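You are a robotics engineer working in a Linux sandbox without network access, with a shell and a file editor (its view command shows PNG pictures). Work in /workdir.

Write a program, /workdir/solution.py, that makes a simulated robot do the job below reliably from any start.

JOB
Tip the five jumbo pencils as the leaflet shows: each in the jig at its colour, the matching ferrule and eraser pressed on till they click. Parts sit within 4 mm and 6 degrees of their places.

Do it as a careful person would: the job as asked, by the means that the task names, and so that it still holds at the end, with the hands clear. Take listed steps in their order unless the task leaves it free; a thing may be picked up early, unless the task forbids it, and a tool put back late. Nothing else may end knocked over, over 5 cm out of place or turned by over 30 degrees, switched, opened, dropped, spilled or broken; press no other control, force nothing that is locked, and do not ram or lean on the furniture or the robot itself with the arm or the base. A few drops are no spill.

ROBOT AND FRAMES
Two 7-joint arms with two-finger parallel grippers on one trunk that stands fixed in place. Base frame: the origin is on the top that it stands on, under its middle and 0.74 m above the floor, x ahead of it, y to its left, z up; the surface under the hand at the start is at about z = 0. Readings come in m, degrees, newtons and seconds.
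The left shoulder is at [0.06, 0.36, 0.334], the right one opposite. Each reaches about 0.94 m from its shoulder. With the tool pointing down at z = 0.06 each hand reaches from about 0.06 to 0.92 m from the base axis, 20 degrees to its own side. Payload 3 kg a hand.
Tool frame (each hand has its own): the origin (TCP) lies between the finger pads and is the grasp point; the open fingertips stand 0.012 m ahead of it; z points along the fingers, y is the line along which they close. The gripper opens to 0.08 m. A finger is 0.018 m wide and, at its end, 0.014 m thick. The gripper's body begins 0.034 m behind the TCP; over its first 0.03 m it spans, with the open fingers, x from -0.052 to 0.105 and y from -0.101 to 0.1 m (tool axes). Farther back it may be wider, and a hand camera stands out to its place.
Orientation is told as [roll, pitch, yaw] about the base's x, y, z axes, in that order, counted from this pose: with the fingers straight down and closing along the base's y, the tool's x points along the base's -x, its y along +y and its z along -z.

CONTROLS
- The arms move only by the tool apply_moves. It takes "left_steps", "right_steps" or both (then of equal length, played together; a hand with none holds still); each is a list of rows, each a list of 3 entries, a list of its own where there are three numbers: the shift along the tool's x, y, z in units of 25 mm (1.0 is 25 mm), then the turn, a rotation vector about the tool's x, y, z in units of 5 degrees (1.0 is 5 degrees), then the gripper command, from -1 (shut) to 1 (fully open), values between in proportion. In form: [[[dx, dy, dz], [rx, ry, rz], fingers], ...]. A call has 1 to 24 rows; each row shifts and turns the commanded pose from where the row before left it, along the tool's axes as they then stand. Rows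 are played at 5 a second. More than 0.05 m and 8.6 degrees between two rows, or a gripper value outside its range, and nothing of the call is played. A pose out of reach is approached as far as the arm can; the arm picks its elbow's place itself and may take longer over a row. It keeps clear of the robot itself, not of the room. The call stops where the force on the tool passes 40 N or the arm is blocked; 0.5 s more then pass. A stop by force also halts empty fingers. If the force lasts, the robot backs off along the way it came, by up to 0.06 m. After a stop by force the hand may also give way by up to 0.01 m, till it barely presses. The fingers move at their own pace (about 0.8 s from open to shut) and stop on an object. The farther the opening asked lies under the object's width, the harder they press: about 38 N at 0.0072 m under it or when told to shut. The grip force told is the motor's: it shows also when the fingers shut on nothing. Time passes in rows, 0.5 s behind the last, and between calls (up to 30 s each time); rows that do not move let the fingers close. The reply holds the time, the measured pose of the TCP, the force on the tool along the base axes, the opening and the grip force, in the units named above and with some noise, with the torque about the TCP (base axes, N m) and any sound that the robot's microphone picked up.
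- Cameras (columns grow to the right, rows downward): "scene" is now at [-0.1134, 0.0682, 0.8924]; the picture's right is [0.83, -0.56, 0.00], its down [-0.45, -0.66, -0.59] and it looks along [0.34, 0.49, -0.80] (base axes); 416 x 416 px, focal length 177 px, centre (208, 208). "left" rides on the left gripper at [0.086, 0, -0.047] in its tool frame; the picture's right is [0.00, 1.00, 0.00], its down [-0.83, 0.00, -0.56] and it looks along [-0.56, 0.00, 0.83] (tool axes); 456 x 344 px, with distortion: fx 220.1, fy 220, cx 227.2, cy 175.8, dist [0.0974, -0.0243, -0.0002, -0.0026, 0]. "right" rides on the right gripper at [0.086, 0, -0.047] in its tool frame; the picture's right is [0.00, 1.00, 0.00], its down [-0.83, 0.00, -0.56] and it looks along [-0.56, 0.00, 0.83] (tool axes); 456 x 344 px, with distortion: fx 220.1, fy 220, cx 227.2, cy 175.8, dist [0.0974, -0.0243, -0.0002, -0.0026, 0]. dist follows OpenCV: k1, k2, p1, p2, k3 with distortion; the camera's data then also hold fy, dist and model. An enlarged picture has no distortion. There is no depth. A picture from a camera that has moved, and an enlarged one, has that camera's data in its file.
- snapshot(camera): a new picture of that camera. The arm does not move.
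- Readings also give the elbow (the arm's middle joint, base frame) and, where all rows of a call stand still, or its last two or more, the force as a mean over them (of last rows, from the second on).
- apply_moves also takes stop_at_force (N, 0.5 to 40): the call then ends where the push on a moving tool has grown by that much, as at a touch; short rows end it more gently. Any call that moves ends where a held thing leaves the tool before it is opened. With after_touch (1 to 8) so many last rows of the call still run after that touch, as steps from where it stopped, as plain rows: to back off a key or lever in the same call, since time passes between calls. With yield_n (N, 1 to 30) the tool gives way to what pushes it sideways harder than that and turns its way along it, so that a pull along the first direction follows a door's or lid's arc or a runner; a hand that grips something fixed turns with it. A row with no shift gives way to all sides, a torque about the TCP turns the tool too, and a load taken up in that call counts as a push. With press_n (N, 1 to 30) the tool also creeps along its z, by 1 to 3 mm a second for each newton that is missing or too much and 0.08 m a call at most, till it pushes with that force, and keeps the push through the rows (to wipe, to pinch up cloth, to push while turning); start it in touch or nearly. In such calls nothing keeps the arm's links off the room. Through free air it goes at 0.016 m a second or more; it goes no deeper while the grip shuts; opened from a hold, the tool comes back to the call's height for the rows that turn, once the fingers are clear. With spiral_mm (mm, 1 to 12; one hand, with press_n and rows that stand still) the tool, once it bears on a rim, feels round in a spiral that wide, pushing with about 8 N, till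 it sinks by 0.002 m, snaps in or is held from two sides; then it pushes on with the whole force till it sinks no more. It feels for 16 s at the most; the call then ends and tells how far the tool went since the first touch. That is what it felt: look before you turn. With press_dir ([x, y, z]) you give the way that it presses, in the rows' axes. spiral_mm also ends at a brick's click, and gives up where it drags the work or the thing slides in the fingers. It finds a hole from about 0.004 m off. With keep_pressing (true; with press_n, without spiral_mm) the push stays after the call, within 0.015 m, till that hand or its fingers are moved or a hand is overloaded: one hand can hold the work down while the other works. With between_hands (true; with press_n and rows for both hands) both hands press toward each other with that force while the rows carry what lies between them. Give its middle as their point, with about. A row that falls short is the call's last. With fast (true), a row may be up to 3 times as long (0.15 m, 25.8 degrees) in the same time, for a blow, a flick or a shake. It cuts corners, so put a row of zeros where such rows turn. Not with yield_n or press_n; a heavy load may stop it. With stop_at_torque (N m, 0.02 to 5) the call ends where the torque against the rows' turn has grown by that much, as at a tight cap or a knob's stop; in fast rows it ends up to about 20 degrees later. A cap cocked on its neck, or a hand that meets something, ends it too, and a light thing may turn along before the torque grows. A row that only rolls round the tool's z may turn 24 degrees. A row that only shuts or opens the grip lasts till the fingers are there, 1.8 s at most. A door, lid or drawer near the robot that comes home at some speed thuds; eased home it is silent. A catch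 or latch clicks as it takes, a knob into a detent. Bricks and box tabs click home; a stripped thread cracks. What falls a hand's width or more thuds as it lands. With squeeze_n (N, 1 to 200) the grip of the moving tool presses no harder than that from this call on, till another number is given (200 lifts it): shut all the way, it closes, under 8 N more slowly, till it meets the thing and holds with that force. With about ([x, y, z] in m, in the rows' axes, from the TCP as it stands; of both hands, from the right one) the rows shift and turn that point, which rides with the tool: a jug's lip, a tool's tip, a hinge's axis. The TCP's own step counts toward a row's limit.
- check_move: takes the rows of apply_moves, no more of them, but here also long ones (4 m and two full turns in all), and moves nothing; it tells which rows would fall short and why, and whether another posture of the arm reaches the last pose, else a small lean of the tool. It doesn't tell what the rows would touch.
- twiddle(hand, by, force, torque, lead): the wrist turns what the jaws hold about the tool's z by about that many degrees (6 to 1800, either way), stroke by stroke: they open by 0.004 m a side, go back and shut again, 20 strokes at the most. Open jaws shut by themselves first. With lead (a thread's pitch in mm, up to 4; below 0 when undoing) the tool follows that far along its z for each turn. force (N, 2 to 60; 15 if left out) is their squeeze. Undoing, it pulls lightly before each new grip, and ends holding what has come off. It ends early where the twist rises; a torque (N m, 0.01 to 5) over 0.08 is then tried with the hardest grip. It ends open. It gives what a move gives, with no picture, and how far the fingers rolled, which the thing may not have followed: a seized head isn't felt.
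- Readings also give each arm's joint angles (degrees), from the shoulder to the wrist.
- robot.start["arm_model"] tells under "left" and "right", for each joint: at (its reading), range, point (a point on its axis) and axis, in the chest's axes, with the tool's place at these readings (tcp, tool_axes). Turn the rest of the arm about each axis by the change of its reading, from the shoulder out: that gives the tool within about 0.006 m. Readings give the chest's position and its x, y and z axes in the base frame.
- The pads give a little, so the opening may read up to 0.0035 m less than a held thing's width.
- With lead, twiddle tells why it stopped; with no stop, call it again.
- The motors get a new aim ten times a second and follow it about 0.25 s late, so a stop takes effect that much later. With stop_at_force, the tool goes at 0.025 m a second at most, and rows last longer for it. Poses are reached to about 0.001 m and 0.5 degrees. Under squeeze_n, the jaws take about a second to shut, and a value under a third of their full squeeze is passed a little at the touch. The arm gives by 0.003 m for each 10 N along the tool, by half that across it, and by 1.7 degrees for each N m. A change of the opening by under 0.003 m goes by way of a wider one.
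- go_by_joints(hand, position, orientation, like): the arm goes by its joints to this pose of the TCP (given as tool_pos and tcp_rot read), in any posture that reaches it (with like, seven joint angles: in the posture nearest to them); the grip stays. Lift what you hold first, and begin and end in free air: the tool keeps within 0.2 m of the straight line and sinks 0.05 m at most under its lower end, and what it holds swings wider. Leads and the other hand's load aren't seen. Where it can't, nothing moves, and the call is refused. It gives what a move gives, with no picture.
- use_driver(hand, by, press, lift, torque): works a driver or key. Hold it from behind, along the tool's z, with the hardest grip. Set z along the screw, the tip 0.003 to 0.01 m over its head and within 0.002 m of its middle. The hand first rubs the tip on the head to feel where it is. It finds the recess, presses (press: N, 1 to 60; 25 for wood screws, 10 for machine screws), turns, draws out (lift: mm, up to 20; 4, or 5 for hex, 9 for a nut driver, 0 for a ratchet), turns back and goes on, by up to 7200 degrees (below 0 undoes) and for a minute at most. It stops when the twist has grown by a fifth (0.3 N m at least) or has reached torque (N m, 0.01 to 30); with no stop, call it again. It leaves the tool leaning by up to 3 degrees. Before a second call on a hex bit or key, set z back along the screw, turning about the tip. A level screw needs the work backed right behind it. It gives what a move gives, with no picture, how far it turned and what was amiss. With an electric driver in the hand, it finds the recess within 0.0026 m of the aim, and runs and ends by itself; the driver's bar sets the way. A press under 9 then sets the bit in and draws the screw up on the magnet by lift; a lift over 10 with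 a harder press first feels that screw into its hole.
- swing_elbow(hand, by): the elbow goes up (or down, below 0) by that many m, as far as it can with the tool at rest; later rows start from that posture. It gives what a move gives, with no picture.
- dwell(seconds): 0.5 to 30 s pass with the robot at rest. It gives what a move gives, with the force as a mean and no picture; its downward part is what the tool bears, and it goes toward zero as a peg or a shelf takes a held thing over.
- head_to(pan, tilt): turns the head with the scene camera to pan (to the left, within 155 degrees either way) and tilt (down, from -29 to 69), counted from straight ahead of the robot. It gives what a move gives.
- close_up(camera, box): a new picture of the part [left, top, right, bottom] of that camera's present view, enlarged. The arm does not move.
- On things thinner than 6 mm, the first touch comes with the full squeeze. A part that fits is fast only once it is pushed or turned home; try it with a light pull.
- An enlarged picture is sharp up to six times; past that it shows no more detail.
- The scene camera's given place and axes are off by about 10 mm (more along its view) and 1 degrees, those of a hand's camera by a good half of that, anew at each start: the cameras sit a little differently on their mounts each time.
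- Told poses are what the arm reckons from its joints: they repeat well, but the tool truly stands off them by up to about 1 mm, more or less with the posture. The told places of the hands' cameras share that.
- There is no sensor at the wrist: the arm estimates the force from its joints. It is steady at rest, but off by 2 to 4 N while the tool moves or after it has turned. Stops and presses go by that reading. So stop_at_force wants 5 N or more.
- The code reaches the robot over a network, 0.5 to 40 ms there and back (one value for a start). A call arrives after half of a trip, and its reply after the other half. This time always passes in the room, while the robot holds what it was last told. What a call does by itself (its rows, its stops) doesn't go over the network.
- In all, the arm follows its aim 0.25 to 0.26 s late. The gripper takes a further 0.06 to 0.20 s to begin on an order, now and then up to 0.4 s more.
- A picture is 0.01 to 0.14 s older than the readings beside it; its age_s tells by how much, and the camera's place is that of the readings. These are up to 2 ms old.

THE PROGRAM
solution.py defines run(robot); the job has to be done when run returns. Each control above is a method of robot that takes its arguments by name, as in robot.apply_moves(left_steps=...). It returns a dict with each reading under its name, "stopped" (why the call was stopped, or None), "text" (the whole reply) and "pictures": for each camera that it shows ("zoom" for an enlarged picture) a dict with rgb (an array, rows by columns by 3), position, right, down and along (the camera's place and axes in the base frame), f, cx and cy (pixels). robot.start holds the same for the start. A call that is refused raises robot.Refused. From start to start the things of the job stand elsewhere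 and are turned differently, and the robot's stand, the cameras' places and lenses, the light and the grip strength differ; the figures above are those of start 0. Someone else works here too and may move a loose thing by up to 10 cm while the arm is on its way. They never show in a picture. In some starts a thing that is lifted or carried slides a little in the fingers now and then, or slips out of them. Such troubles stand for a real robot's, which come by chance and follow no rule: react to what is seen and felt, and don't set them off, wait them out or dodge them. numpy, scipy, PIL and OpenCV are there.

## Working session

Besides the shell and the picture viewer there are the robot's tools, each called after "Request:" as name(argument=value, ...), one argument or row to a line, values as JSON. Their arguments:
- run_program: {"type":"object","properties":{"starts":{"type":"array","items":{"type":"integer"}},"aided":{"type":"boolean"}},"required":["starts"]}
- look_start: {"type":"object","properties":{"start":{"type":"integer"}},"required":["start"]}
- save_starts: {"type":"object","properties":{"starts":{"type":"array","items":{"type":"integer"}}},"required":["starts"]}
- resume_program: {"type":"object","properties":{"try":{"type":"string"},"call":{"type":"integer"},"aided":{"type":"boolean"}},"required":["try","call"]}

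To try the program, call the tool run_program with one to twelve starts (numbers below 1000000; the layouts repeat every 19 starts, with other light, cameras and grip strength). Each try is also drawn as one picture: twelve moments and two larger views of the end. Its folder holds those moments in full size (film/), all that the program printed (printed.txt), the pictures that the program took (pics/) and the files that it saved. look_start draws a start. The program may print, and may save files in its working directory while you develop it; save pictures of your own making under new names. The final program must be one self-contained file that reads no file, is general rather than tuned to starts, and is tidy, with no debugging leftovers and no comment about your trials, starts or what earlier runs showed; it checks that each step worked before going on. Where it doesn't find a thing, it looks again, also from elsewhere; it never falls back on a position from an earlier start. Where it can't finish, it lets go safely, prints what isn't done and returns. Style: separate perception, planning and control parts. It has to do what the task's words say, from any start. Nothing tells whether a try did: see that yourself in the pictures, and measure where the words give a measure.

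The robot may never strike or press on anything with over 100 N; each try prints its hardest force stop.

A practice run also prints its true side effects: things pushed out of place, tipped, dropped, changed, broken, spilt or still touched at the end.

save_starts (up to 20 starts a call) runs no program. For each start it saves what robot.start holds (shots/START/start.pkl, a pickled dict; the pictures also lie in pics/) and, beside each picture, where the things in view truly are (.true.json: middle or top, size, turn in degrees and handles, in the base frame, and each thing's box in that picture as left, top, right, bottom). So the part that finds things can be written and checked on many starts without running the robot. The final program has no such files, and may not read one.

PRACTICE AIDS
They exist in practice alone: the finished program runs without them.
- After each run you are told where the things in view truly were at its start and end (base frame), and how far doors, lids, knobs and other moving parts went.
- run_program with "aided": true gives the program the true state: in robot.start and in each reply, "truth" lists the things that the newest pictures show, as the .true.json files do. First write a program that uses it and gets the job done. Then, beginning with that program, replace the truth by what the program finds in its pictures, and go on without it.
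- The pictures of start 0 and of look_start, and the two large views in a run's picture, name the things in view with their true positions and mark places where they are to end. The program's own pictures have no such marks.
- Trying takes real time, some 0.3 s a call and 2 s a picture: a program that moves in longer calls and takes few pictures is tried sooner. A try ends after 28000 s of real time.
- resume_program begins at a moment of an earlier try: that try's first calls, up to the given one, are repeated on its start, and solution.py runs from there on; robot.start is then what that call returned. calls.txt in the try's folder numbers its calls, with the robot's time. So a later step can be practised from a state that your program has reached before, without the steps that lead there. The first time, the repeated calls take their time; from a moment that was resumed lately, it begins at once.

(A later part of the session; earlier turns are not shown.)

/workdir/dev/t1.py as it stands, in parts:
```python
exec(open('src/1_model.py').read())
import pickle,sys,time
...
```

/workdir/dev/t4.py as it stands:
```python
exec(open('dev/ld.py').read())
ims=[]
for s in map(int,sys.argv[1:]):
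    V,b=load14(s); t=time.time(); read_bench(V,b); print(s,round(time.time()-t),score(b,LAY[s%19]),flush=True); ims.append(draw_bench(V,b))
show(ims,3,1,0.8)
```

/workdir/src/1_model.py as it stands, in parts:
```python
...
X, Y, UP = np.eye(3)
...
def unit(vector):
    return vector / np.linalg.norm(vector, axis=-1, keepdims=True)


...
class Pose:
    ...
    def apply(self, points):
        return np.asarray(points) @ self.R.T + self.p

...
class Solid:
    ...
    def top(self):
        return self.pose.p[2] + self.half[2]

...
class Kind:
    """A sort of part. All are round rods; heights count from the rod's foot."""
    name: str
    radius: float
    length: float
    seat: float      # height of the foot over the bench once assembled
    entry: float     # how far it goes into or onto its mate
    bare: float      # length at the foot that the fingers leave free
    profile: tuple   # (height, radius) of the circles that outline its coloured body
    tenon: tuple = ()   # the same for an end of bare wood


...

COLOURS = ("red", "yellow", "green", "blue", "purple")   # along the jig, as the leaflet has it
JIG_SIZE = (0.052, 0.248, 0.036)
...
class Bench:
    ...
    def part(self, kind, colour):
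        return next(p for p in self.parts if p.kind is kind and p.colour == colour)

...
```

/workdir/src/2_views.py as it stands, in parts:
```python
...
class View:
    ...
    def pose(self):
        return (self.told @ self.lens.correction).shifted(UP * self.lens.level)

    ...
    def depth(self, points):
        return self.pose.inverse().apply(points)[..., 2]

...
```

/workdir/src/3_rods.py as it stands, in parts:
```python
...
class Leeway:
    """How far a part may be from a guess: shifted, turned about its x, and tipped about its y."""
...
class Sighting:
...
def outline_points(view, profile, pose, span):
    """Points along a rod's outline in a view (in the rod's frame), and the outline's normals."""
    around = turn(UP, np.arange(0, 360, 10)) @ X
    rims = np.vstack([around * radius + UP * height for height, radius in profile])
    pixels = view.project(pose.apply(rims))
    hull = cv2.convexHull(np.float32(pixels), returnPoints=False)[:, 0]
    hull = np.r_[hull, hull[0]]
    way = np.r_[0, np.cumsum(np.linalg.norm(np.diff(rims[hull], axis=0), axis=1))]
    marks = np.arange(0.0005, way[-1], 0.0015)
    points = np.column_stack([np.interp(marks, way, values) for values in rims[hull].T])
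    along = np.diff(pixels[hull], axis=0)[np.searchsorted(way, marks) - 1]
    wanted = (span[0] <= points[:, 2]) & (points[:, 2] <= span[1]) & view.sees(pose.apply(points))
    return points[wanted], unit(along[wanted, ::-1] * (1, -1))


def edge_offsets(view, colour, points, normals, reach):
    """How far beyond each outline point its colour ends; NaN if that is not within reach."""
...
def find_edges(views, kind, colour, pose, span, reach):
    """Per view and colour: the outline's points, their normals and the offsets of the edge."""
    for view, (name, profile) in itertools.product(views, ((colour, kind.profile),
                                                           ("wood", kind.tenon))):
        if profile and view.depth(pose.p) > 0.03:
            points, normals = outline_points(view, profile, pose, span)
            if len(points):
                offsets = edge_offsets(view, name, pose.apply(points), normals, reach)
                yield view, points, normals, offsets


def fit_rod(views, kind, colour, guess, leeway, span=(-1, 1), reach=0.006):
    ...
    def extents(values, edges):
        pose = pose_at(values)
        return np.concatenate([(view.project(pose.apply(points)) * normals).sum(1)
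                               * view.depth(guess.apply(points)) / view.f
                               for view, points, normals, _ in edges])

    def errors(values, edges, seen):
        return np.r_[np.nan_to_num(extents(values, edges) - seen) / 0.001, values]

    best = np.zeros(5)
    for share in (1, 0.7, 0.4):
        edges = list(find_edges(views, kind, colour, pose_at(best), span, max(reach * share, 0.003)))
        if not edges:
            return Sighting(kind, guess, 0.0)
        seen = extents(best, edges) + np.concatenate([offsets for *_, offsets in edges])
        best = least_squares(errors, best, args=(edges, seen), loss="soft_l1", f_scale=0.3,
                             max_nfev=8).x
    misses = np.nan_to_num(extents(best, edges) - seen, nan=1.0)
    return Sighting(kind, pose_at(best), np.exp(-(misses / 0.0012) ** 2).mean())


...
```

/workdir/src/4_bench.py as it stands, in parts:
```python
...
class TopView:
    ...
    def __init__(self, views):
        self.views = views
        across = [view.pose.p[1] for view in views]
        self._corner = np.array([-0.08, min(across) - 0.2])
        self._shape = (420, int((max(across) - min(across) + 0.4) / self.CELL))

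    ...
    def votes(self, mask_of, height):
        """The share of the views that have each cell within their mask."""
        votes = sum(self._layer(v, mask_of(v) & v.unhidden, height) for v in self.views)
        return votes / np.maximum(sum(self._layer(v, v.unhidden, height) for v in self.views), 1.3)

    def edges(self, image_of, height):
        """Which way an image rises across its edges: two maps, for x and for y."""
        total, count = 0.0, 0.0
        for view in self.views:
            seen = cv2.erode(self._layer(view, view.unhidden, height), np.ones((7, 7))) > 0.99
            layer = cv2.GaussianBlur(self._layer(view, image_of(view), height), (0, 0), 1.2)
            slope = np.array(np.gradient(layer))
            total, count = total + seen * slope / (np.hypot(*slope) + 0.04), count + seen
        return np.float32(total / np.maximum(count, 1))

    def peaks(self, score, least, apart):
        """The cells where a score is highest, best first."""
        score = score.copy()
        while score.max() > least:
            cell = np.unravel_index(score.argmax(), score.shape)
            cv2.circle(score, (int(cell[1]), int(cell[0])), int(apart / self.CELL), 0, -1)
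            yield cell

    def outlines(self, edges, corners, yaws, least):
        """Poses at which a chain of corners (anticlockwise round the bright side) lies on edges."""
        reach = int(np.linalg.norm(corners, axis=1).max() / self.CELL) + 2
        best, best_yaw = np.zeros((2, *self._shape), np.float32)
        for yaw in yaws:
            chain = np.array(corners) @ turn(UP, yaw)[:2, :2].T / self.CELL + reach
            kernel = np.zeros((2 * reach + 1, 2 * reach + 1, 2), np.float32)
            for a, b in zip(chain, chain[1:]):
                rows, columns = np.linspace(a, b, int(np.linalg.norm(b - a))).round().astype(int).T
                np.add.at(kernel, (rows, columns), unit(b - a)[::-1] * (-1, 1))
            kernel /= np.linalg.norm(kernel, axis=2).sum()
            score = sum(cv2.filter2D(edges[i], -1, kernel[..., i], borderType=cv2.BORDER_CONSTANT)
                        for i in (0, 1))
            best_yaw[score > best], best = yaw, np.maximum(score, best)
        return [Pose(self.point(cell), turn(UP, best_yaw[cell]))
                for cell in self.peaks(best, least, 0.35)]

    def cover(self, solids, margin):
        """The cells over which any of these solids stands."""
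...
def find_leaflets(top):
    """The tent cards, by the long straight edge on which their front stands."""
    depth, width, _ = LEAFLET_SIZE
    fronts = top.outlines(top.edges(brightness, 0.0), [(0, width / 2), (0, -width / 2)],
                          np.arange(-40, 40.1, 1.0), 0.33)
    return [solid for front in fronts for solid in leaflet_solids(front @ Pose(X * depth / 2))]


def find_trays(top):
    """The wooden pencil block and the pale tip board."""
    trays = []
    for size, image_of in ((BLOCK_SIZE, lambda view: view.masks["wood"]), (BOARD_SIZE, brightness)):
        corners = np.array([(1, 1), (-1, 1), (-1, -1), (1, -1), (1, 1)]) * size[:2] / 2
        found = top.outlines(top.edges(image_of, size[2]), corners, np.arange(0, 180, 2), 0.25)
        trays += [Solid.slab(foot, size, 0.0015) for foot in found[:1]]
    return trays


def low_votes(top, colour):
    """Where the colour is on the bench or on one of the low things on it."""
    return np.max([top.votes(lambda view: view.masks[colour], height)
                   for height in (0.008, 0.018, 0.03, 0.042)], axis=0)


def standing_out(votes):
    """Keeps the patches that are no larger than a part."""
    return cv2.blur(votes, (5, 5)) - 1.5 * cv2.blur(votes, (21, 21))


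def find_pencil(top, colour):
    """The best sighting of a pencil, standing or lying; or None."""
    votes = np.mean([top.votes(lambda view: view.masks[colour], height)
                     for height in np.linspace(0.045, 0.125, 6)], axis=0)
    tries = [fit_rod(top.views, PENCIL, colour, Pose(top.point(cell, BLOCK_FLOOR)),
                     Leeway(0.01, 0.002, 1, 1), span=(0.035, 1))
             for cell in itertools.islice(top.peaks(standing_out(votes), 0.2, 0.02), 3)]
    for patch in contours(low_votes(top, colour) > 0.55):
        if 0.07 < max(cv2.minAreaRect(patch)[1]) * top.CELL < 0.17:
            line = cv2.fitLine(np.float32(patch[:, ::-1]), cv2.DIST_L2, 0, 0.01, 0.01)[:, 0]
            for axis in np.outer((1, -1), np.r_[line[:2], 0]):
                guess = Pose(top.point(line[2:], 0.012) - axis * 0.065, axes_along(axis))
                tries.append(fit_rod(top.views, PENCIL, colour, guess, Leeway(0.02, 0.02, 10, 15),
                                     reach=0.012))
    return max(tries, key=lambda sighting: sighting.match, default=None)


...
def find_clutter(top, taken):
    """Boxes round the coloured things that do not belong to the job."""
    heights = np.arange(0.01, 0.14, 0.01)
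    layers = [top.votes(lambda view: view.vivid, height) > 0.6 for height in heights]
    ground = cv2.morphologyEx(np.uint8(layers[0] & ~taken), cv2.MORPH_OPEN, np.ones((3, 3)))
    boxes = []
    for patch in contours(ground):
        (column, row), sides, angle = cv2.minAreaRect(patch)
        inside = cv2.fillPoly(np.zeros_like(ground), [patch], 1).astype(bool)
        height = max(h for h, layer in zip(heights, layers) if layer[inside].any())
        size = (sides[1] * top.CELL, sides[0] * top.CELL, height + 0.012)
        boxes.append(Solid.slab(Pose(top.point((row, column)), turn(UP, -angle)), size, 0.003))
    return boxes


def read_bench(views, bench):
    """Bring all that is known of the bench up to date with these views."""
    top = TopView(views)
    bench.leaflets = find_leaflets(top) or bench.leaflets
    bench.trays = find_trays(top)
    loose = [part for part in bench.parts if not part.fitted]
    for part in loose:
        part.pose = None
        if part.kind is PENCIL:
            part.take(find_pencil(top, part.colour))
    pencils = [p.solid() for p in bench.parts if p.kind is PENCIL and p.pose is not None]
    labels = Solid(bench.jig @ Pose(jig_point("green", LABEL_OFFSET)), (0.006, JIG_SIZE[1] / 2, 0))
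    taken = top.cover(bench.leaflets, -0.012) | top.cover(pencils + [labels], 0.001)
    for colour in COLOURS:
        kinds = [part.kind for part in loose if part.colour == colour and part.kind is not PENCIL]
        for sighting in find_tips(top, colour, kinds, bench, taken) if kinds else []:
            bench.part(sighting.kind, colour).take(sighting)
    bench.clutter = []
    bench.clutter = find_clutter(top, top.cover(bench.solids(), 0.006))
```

View /workdir/pics/m.png

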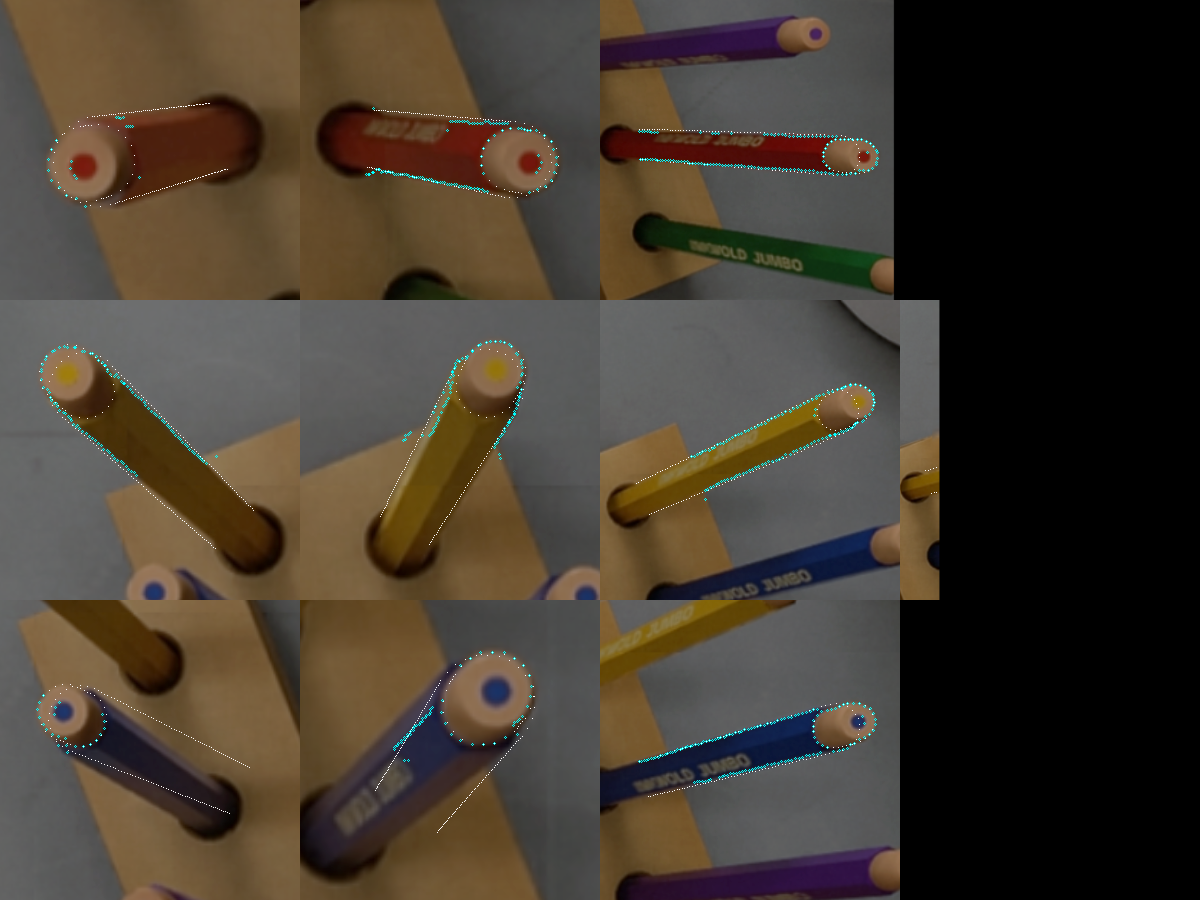

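```bash
cd /workdir && python - <<'E'
s=open('src/1_model.py').read()
a=s.index("    profile: tuple"); b=s.index("COLOURS = ")
s=s[:a]+'''    patches: tuple   # its looks: a tint (None for its own colour) and the circles round that patch


PENCIL = Kind("pencil", 0.0066, 0.138, 0.006, 0.030, 0.108,
              ((None, ((0, 0.0065), (0.130, 0.0065))),
               ("wood", ((0.130, 0.0054), (0.137, 0.0054), (0.138, 0.0045))),
               (None, ((0.138, 0.002),))))
FERRULE = Kind("ferrule", 0.007, 0.018, 0.136, 0.008, 0.007,
               ((None, ((0, 0.0068), (0.018, 0.0068))),))
ERASER = Kind("eraser", 0.0055, 0.021, 0.146, 0.008, 0.0105,
              ((None, ((0, 0.0045), (0.001, 0.0054), (0.020, 0.0054), (0.021, 0.0045))),))

'''+s[b:]
open('src/1_model.py','w').write(s)
s=open('src/3_rods.py').read()
s=s.replace('''    way = np.r_[0, np.cumsum(np.linalg.norm(np.diff(rims[hull], axis=0), axis=1))]
    marks = np.arange(0.0005, way[-1], 0.0015)
''','''    sides = np.diff(pixels[hull], axis=0)
    way = np.r_[0, np.cumsum(np.linalg.norm(sides, axis=1))]
    marks = np.arange(0.1, way[-1], 0.001 * view.f / view.depth(pose.apply(rims)).mean())
''').replace("np.diff(pixels[hull], axis=0)[np.searchsorted","sides[np.searchsorted")
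s=s.replace('''    for view, (name, profile) in itertools.product(views, ((colour, kind.profile),
                                                           ("wood", kind.tenon))):
        if profile and view.depth(pose.p) > 0.03:
''','''    for view, (tint, profile) in itertools.product(views, kind.patches):
        if view.depth(pose.apply(np.outer((0, kind.length), UP))).min() > 0.02:
''').replace("edge_offsets(view, name,","edge_offsets(view, tint or colour,")
s=s.replace('''        return np.r_[np.nan_to_num(extents(values, edges) - seen) / 0.001, values]
''','''        misses = np.nan_to_num(extents(values, edges) - seen) / 0.001
        return np.r_[misses / (1 + (2 * misses) ** 2) ** 0.3, values]
''').replace('''args=(edges, seen), loss="soft_l1", f_scale=0.3,
                             max_nfev=8).x''','''args=(edges, seen), max_nfev=8).x''')
open('src/3_rods.py','w').write(s)
s=open('src/4_bench.py').read()
s=s.replace("min(across) - 0.2]","min(across) - 0.3]").replace("+ 0.4) / self.CELL","+ 0.55) / self.CELL")
s=s.replace('''rises across its edges: two maps, for x and for y."""''','''rises across its edges, in x and in y, and where it was seen at all."""''')
s=s.replace("return np.float32(total / np.maximum(count, 1))","return np.float32([*total / np.maximum(count, 1), count > 0])")
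s=s.replace("2 * reach + 1, 2), np.float32)","2 * reach + 1, 3), np.float32)").replace("unit(b - a)[::-1] * (-1, 1))","np.r_[unit(b - a)[::-1] * (-1, 1), -0.2])").replace("for i in (0, 1))\n            best_yaw","for i in range(3))\n            best_yaw")
s=s.replace("1.0), 0.33)","1.0), 0.15)").replace("2), 0.25)","2), 0.1)")
s=s.replace('''    layers = [top.votes(lambda view: view.vivid, height) > 0.6 for height in heights]
    ground = cv2.morphologyEx(np.uint8(layers[0] & ~taken), cv2.MORPH_OPEN, np.ones((3, 3)))
''','''    layers = [top.votes(lambda view: view.vivid, height) for height in heights]
    ground = cv2.morphologyEx(np.uint8((layers[0] > 0.7) & ~taken), cv2.MORPH_OPEN, np.ones((5, 5)))
''').replace("height = max(h for h, layer in zip(heights, layers) if layer[inside].any())","height = max([0.03] + [h for h, layer in zip(heights, layers) if layer[inside].max() > 0.9])")
s=s.replace("def find_pencil(top, colour):","def find_pencil(top, colour, taken):").replace("top.peaks(standing_out(votes), 0.2, 0.02), 3)","top.peaks(standing_out(votes * ~taken), 0.2, 0.02), 4)").replace("low_votes(top, colour) > 0.55","low_votes(top, colour) * ~taken > 0.55").replace("Leeway(0.01, 0.002, 1, 1), span=(0.035, 1)","Leeway(0.01, 0.002, 0.5, 0.5), span=(0.09, 1)")
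s=s.replace('''    loose = [part for''','''    taken = top.cover(bench.leaflets, -0.008)
    loose = [part for''').replace("find_pencil(top, part.colour)","find_pencil(top, part.colour, taken)").replace("taken = top.cover(bench.leaflets, -0.012) | top.cover(pencils + [labels], 0.001)","taken |= top.cover(pencils + [labels], 0.001)")
open('src/4_bench.py','w').write(s)
E
rm pics/m.png; sed -i 's/show(ims,3,1,0.8)/show(ims,3,0.7,0.8)/' dev/t4.py; python dev/t4.py 19 20 21 22 23 24 27 32 34
```

```text
19 27 rp 2.2/66 yp 2.4/70 gp 2.3/61 bp 2.0/69 pp 1.3/63 rf 1.5/89 yf 1.5/86 gf 1.7/70 bf 1.7/90 pf 1.8/91L re 1.7/91 ye 2.0/93 ge 1.4/92 be 1.5/97 pe 2.2/92
20 28 rp 1.8/52 yellow pencil MISSING gp 2.0/67 blue pencil MISSING pp 2.1/56 rf 1.8/64 yf 1.0/76 gf 0.9/64 bf 1.7/77 pf 1.2/61 re 1.4/90 ye 1.0/84L ge 1.5/89 be 1.3/93 pe 0.9/93
21 26 rp 1.0/59 yellow pencil MISSING gp 1.1/68 blue pencil MISSING pp 1.5/52 rf 1.1/81 yf 1.5/81 gf 1.6/60 bf 226.2/68 pf 1.4/64 re 1.8/88 ye 1.6/88 ge 1.7/86 be 1.5/67 pe 1.7/91
22 29 rp 1.6/53 yellow pencil MISSING gp 1.6/65 blue pencil MISSING pp 1.3/53 rf 1.0/78 yf 0.4/79 gf 1.4/63 bf 0.4/73 pf 1.9/65 re 1.0/86 ye 1.5/76 ge 1.3/87 be 1.3/89 pe 1.2/89
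23 29 rp 2.5/50 yellow pencil MISSING gp 2.0/54 bp 1.5/56 pp 1.5/60 rf 1.8/65 yf 1.8/80 gf 2.1/82 bf 1.2/78 pf 1.1/66 re 0.8/87 ye 0.9/88 ge 1.3/89 be 1.5/97 pe 1.5/90
24 26 red pencil MISSING yellow pencil MISSING gp 1.5/58 bp 1.3/51 pp 1.5/55 rf 0.7/82 yf 1.0/85 gf 0.9/82L bf 0.5/78 pf 0.4/76 re 1.2/93 ye 0.4/92 ge 0.5/89 be 0.5/89 pe 0.7/91
27 25 rp 1.3/55 yellow pencil MISSING gp 2.0/60 blue pencil MISSING pp 1.6/59 rf 1.3/80 yf 1.1/81 gf 1.5/65 bf 1.1/83 pf 1.3/64 re 1.9/89 ye 1.7/92 ge 1.0/97 be 1.5/92 pe 1.2/96
32 29 rp 1.4/51 yp 1.2/65 gp 1.0/52 bp 0.9/59 pp 1.0/59 rf 1.5/82 yf 1.6/82 gf 1.4/70L bf 1.5/79 pf 1.2/75 re 1.6/90 ye 1.3/89 ge 1.4/80 be 1.3/89 pe 1.0/89
34 29 rp 1.0/51 yellow pencil MISSING gp 1.4/54 bp 1.8/54 pp 0.7/53 rf 1.5/83 yf 1.9/79 gf 1.4/80L bf 1.4/81 pf 1.7/77 re 0.9/89 ye 1.2/90 ge 1.1/92 be 0.9/92 pe 1.1/94
```

View /workdir/pics/m.png

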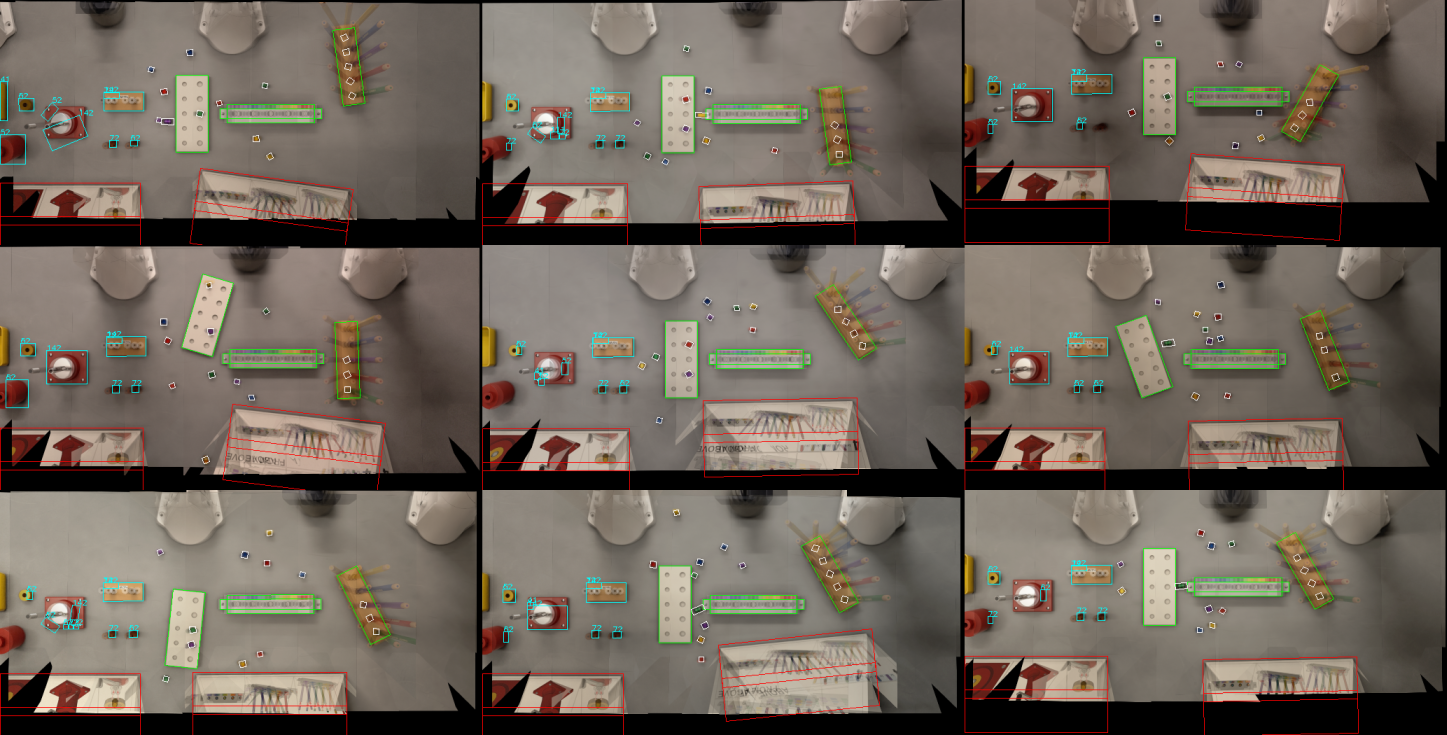

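```bash
cd /workdir && ls && cat mk.sh && wc -l src/* dev/*.py && cat src/1_model.py
```

```text
__pycache__
dev
mk.sh
mont.py
pics
runs
shots
solution.py
src
start0
surv.py
#!/bin/sh
# mk.sh        -> final program ; mk.sh dev [extra files] -> with the logging wrapper
if [ "$1" = dev ]; then shift; cat src/*.py dev/wrap.py "$@" > solution.py; else cat src/*.py > solution.py; fi
python -m py_compile solution.py
  349 src/1_model.py
  213 src/2_views.py
  108 src/3_rods.py
  174 src/4_bench.py
  154 src/5_motion.py
  136 src/7_control.py
   60 src/8_job.py
   43 dev/base.py
   28 dev/col.py
   16 dev/e1.py
   26 dev/e2.py
   18 dev/e3.py
   20 dev/e4.py
   19 dev/e5.py
   29 dev/e6.py
   18 dev/hand.py
   38 dev/jig1.py
   36 dev/lay.py
   56 dev/ld.py
   30 dev/t1.py
   11 dev/t2.py
   20 dev/t3.py
    5 dev/t4.py
   43 dev/wrap.py
 1650 total
"""Tip five jumbo pencils: stand each in the jig at its colour, then press on ferrules and erasers.

The file has five parts: models, perception, planning, control and the job itself.
Lengths are in metres and angles in degrees, in the base frame unless said otherwise.
"""
import itertools
from dataclasses import dataclass, field, replace
from functools import cached_property, lru_cache

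import cv2
import numpy as np
from scipy.optimize import least_squares
from scipy.spatial.transform import Rotation

# ======================================================================================
# Models: geometry, the parts, the robot and the bench
# ======================================================================================

X, Y, UP = np.eye(3)


class Mishap(Exception):
    """A step could not be planned, or did not turn out as intended."""


def unit(vector):
    return vector / np.linalg.norm(vector, axis=-1, keepdims=True)


def turn(axis, degrees):
    """Rotation matrix about a unit axis (a stack of them for an array of angles)."""
    return Rotation.from_rotvec(np.multiply.outer(np.radians(degrees), axis)).as_matrix()


def angle_between(a, b):
    return np.degrees(np.arccos(np.clip(unit(a) @ unit(b), -1, 1)))


def axes_along(axis):
    """Axes whose z is the given direction and whose y is level."""
    level = np.cross(UP, axis)
    level = unit(level) if np.linalg.norm(level) > 1e-6 else Y
    return np.column_stack([np.cross(level, axis), level, axis])


@dataclass(frozen=True, eq=False)
class Pose:
    p: np.ndarray
    R: np.ndarray = field(default_factory=lambda: np.eye(3))

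    def __matmul__(self, other):
        return Pose(self.p + self.R @ other.p, self.R @ other.R)

    def inverse(self):
        return Pose(-self.R.T @ self.p, self.R.T)

    def apply(self, points):
        return np.asarray(points) @ self.R.T + self.p

    def shifted(self, by):
        return Pose(self.p + by, self.R)


@dataclass(frozen=True, eq=False)
class Solid:
    """A box whose cross-section is grown by a radius; with no width, a cylinder along its z."""
    pose: Pose
    half: tuple
    radius: float = 0.0

    @staticmethod
    def cylinder(start, end, radius):
        start, end = np.asarray(start, float), np.asarray(end, float)
        pose = Pose((start + end) / 2, axes_along(unit(end - start)))
        return Solid(pose, (0, 0, np.linalg.norm(end - start) / 2), radius)

    @staticmethod
    def slab(foot, size, radius=0.0):
        return Solid(foot.shifted(UP * size[2] / 2), tuple(np.divide(size, 2)), radius)

    @property
    def top(self):
        return self.pose.p[2] + self.half[2]

    def distance(self, points):
        return rounded_box_distance((points - self.pose.p) @ self.pose.R, self.half, self.radius)


def rounded_box_distance(local_points, half, radius):
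    x, y, z = np.moveaxis(np.abs(local_points) - half, -1, 0)
    return _corner_distance(_corner_distance(x, y) - radius, z)


def _corner_distance(a, b):
    return np.hypot(np.maximum(a, 0), np.maximum(b, 0)) + np.minimum(np.maximum(a, b), 0)


@dataclass(frozen=True)
class Kind:
    """A sort of part. All are round rods; heights count from the rod's foot."""
    name: str
    radius: float
    length: float
    seat: float      # height of the foot over the bench once assembled
    entry: float     # how far it goes into or onto its mate
    bare: float      # length at the foot that the fingers leave free
    patches: tuple   # its looks: a tint (None for its own colour) and the circles round that patch


PENCIL = Kind("pencil", 0.0066, 0.138, 0.006, 0.030, 0.108,
              ((None, ((0, 0.0065), (0.130, 0.0065))),
               ("wood", ((0.130, 0.0054), (0.137, 0.0054), (0.138, 0.0045))),
               (None, ((0.138, 0.002),))))
FERRULE = Kind("ferrule", 0.007, 0.018, 0.136, 0.008, 0.007,
               ((None, ((0, 0.0068), (0.018, 0.0068))),))
ERASER = Kind("eraser", 0.0055, 0.021, 0.146, 0.008, 0.0105,
              ((None, ((0, 0.0045), (0.001, 0.0054), (0.020, 0.0054), (0.021, 0.0045))),))

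COLOURS = ("red", "yellow", "green", "blue", "purple")   # along the jig, as the leaflet has it
JIG_SIZE = (0.052, 0.248, 0.036)
JIG_EARS_SIZE = (0.028, 0.288, 0.009)
JIG_PITCH = 0.048
LABEL_SIZE = (0.012, 0.028)
LABEL_OFFSET = -0.018
BLOCK_SIZE = (0.216, 0.060, 0.032)
BLOCK_FLOOR = 0.008
BOARD_SIZE = (0.216, 0.090, 0.012)
LEAFLET_SIZE = (0.193, 0.420, 0.265)
MAST = [Solid.cylinder((0, 0, 0), (0, 0, 0.06), 0.055),   # the stand of the scene camera
        Solid(Pose(np.array([0.01, 0, 0.09])), (0.065, 0.035, 0.04), 0.004),
        Solid.cylinder((0, 0, 0.11), (-0.15, 0, 0.95), 0.034)]


def jig_point(colour, across=0.0, height=JIG_SIZE[2]):
    """A point at the station of that colour, in the jig's own frame."""
    return np.array([across, (2 - COLOURS.index(colour)) * JIG_PITCH, height])


@dataclass(eq=False)
class Part:
    """Its pose lies at the middle of its foot, z along it; None while its place is unknown."""
    kind: Kind
    colour: str
    pose: Pose = None
    fitted: bool = False

    def __str__(self):
        return f"{self.colour} {self.kind.name}"

    @property
    def axis(self):
        return self.pose.R[:, 2]

    @property
    def upright(self):
        return self.axis[2] > 0.85

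    @property
    def middle(self):
        return self.at(self.kind.length / 2)

    def take(self, sighting):
        self.pose = sighting.pose if sighting and sighting.match > 0.4 else None
        self.match = sighting and sighting.match

    def at(self, height):
        return self.pose.p + self.axis * height

    def solid(self):
        return Solid.cylinder(self.pose.p, self.at(self.kind.length), self.kind.radius + 0.0015)


@dataclass
class Bench:
    """What is known of the things around the robot."""
    parts: list
    jig: Pose = None
    leaflets: list = field(default_factory=list)
    trays: list = field(default_factory=list)     # the pencil block and the tip board
    clutter: list = field(default_factory=list)

    def part(self, kind, colour):
        return next(p for p in self.parts if p.kind is kind and p.colour == colour)

    def seat(self, part):
        return Pose(self.jig.apply(jig_point(part.colour, height=part.kind.seat)))

    def jig_solids(self):
        if self.jig is None:
            return []
        return [Solid.slab(self.jig, size, 0.0005) for size in (JIG_SIZE, JIG_EARS_SIZE)]

    def walls(self):
        """Bounds for the arms: the bench's depth, and their own room or that of the kit."""
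        across = 0.0 if self.jig is None else self.jig.p[1]
        middles = (X * 1.71, X * -1.3, Y * (1 + max(0.7, across + 0.55)),
                   Y * (-1 + min(-0.7, across - 0.7)))
        return [Solid(Pose(middle), (1, 1, 2)) for middle in middles]

    def furniture(self):
        return MAST + self.walls() + self.jig_solids() + self.leaflets + self.trays + self.clutter

    def solids(self, without=()):
        known = [p for p in self.parts if p.pose is not None and p not in without]
        return self.furniture() + [p.solid() for p in known]

    def ground(self, point):
        """Height of the surface under a point."""
        spot = np.array([point[0], point[1], 0.004])
        return max([s.top for s in self.jig_solids() + self.trays if s.distance(spot) < -s.radius],
                   default=0.0)


def leaflet_solids(foot):
    """The two leaning faces of a tent card."""
    depth, width, height = LEAFLET_SIZE
    lean = np.degrees(np.arctan2(depth / 2, height))
    half = (0.002, width / 2 + 0.004, np.hypot(depth / 2, height) / 2 + 0.008)
    return [Solid(foot @ Pose(np.array([side * depth / 4, 0, height / 2]), turn(Y, -side * lean)),
                  half, 0.006) for side in (-1, 1)]


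FULL_OPENING = 0.08
FINGERTIP = 0.012
FINGER_HALF_WIDTH = 0.009
PAD_CORNER = (0.009, 0.0094, 0.0109)
TOOL_DOWN = np.diag([-1.0, 1.0, -1.0])
CAMERA_MOUNT = Pose(np.array([0.086, 0, -0.047]), turn(Y, -34.2) @ turn(UP, 90))


def tool_axes(yaw, pitch):
    """Tool pointing down; a positive pitch leans the hand away from its camera's side."""
    return turn(UP, yaw) @ turn(Y, pitch) @ TOOL_DOWN


def _box_skin(x, y, z, spacing):
    ticks = [np.linspace(a, b, int(np.ceil((b - a) / spacing)) + 1) for a, b in (x, y, z)]
    grid = np.stack(np.meshgrid(*ticks, indexing="ij"), -1)
    skin = np.ones(grid.shape[:3], bool)
    skin[1:-1, 1:-1, 1:-1] = False
    return grid[skin]


def finger_points(opening):
    """Points on the finger at +y, in the tool frame."""
    width = (-FINGER_HALF_WIDTH, FINGER_HALF_WIDTH)
    return np.vstack([_box_skin(width, (0, 0.0145), (-0.009, FINGERTIP), 0.0055),
                      _box_skin((-0.01, 0.01), (0.008, 0.021), (-0.019, -0.012), 0.008),
                      _box_skin((-0.011, 0.011), (0.01, 0.026), (-0.036, -0.022), 0.008)
                      ]) + Y * opening / 2


@lru_cache(maxsize=None)
def hand_points(opening):
    """Points on the hand in the tool frame, and the margin that each has to keep."""
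    finger = finger_points(opening)
    body = np.vstack([_box_skin((-0.019, 0.019), (-0.1, 0.1), (-0.066, -0.036), 0.0125),
                      _box_skin((-0.029, 0.029), (-0.1, 0.1), (-0.16, -0.08), 0.017),
                      _box_skin((-0.052, -0.03), (-0.016, 0.016), (-0.098, -0.048), 0.012),
                      _box_skin((-0.075, -0.04), (-0.08, 0.08), (-0.14, -0.13), 0.02),
                      _box_skin((0.03, 0.08), (-0.005, 0.005), (-0.09, -0.074), 0.012),
                      CAMERA_MOUNT.apply(_box_skin((-0.012, 0.012), (-0.012, 0.012),
                                                   (-0.028, -0.004), 0.012))])
    points = np.vstack([finger, finger * (1, -1, 1), body])
    return points, np.r_[np.zeros(2 * len(finger)), np.full(len(body), 0.004)]


class ArmModel:
    """Kinematics and bulk of an arm. The left one is the mirror image of the right one."""

    UPPER = np.array([0.0825, 0, 0.316])
    FORE = np.array([-0.0825, 0, 0.384])
    HAND = np.array([-0.088, 0, 0.207])
    # Balls (x, y, z, radius) that fill the links, in the frames of `_frames`.
    BALLS = (((0, 0, -0.3, 0.07), (0, 0, -0.24, 0.066), (0, 0, -0.18, 0.062), (0, 0, -0.12, 0.062),
              (-0.07, 0, -0.3, 0.095)),
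             ((0, 0.06, 0, 0.065), (0, -0.06, 0, 0.065), (0, 0.035, -0.07, 0.06),
              (0, -0.035, -0.07, 0.06)),
             ((0, 0, 0.08, 0.07), (0, 0, 0.16, 0.062), (0.03, 0, 0.24, 0.07),
              (0.0825, 0.055, 0.316, 0.06), (0.0825, -0.055, 0.316, 0.06)),
             ((0, 0, -0.3, 0.065), (0, 0, -0.22, 0.06), (0, 0.05, -0.14, 0.045),
              (0, -0.05, -0.14, 0.045), (0, 0.07, -0.07, 0.042), (0, -0.07, -0.07, 0.042),
              (0, 0.075, 0, 0.054), (0, -0.075, 0, 0.054), (0, 0.035, 0, 0.054),
              (0, -0.035, 0, 0.054), (0, 0, 0, 0.055)),
             ((-0.044, 0, 0, 0.054), (-0.088, 0, -0.035, 0.05), (-0.088, 0, 0.01, 0.048),
              (-0.088, 0, 0.045, 0.047), (-0.088, 0, 0.075, 0.047)))
    TRUNK = slice(0, 9)        # the balls of base and shoulder
    WRIST = slice(-10, None)   # the balls next to the hand

    def __init__(self, description, chest):
        self.shoulder = np.add(chest, description["point"][0])
        self.limits = np.array(description["range"])
        self.side = np.sign(self.shoulder[1])
        self._mirror = np.diag([1.0, -self.side, 1.0])

    def _frames(self, joints):
        turns = Rotation.from_rotvec(np.radians(joints)[:, None] * [UP, Y, UP, Y, UP, Y, UP])
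        first, second, third, fourth, fifth, sixth, seventh = turns.as_matrix()
        origin = np.zeros(3)
        upper = first @ second @ third
        fore = upper @ fourth
        wrist = upper @ self.UPPER + fore @ self.FORE
        hand = fore @ fifth @ sixth
        return [Pose(origin), Pose(origin, first), Pose(origin, upper), Pose(wrist, fore @ fifth),
                Pose(wrist, hand), Pose(wrist + hand @ self.HAND, hand @ seventh)]

    def tool(self, joints):
        tool = self._frames(joints)[-1]
        return Pose(self._mirror @ tool.p + self.shoulder, self._mirror @ tool.R @ self._mirror)

    def balls(self, joints):
        centres = [frame.apply(np.array(balls)[:, :3])
                   for frame, balls in zip(self._frames(joints), self.BALLS)]
        radii = np.array([ball[3] for balls in self.BALLS for ball in balls])
        return np.vstack(centres) @ self._mirror + self.shoulder, radii

    def postures(self, tool, margin=4.0):
        """Joint angles that reach a tool pose, one row each, found by stepping the last joint."""
        last = np.arange(self.limits[6, 0], self.limits[6, 1], 3.0)
        hand = self._mirror @ tool.R @ self._mirror @ turn(UP, -last)
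        wrist = self._mirror @ (tool.p - self.shoulder) - hand @ self.HAND
        upper, fore = np.linalg.norm(self.UPPER), np.linalg.norm(self.FORE)
        bend = ((wrist ** 2).sum(1) - upper ** 2 - fore ** 2) / (2 * upper * fore)
        fourth = np.degrees(np.arccos(np.clip(bend, -1, 1))) + angle_between(self.UPPER, self.FORE)
        in_fore = turn(Y, -fourth) @ self.UPPER + self.FORE
        in_hand = np.einsum("nji,nj->ni", hand, wrist)
        fold = in_fore[:, 2] / np.hypot(in_hand[:, 0], in_hand[:, 2])
        rows = np.flatnonzero((np.abs(bend) < 0.96) & (np.abs(fold) < 1))
        if not len(rows):
            return np.empty((0, 7))
        sense = np.repeat([1, -1], len(rows))
        rows = np.tile(rows, 2)
        last, hand, fourth, in_fore, in_hand, fold = (
            values[rows] for values in (last, hand, fourth, in_fore, in_hand, fold))
        sixth = np.degrees(sense * np.arccos(fold) - np.arctan2(in_hand[:, 0], in_hand[:, 2]))
        folded = np.einsum("nij,nj->ni", turn(Y, sixth), in_hand)
        fifth = np.degrees(np.arctan2(0, in_fore[:, 0]) - np.arctan2(folded[:, 1], folded[:, 0]))
        arm = hand @ turn(Y, -sixth) @ turn(UP, -fifth) @ turn(Y, -fourth)
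        shoulder = np.degrees([np.arctan2(arm[:, 1, 2], arm[:, 0, 2]),
                               np.arccos(np.clip(arm[:, 2, 2], -1, 1)),
                               np.arctan2(arm[:, 2, 1], -arm[:, 2, 0])]).T
        joints = np.column_stack([shoulder, fourth, fifth, sixth, last])
        joints = np.vstack([joints, joints * (1, -1, 1, 1, 1, 1, 1) + (180, 0, 180, 0, 0, 0, 0)])
        joints[:, :6] = (joints[:, :6] + 180) % 360 - 180
        return joints[self.slack(joints).min(1) > margin]

    def slack(self, joints):
        """How far each joint is from its nearer limit."""
        return np.minimum(joints - self.limits[:, 0], self.limits[:, 1] - joints)
```

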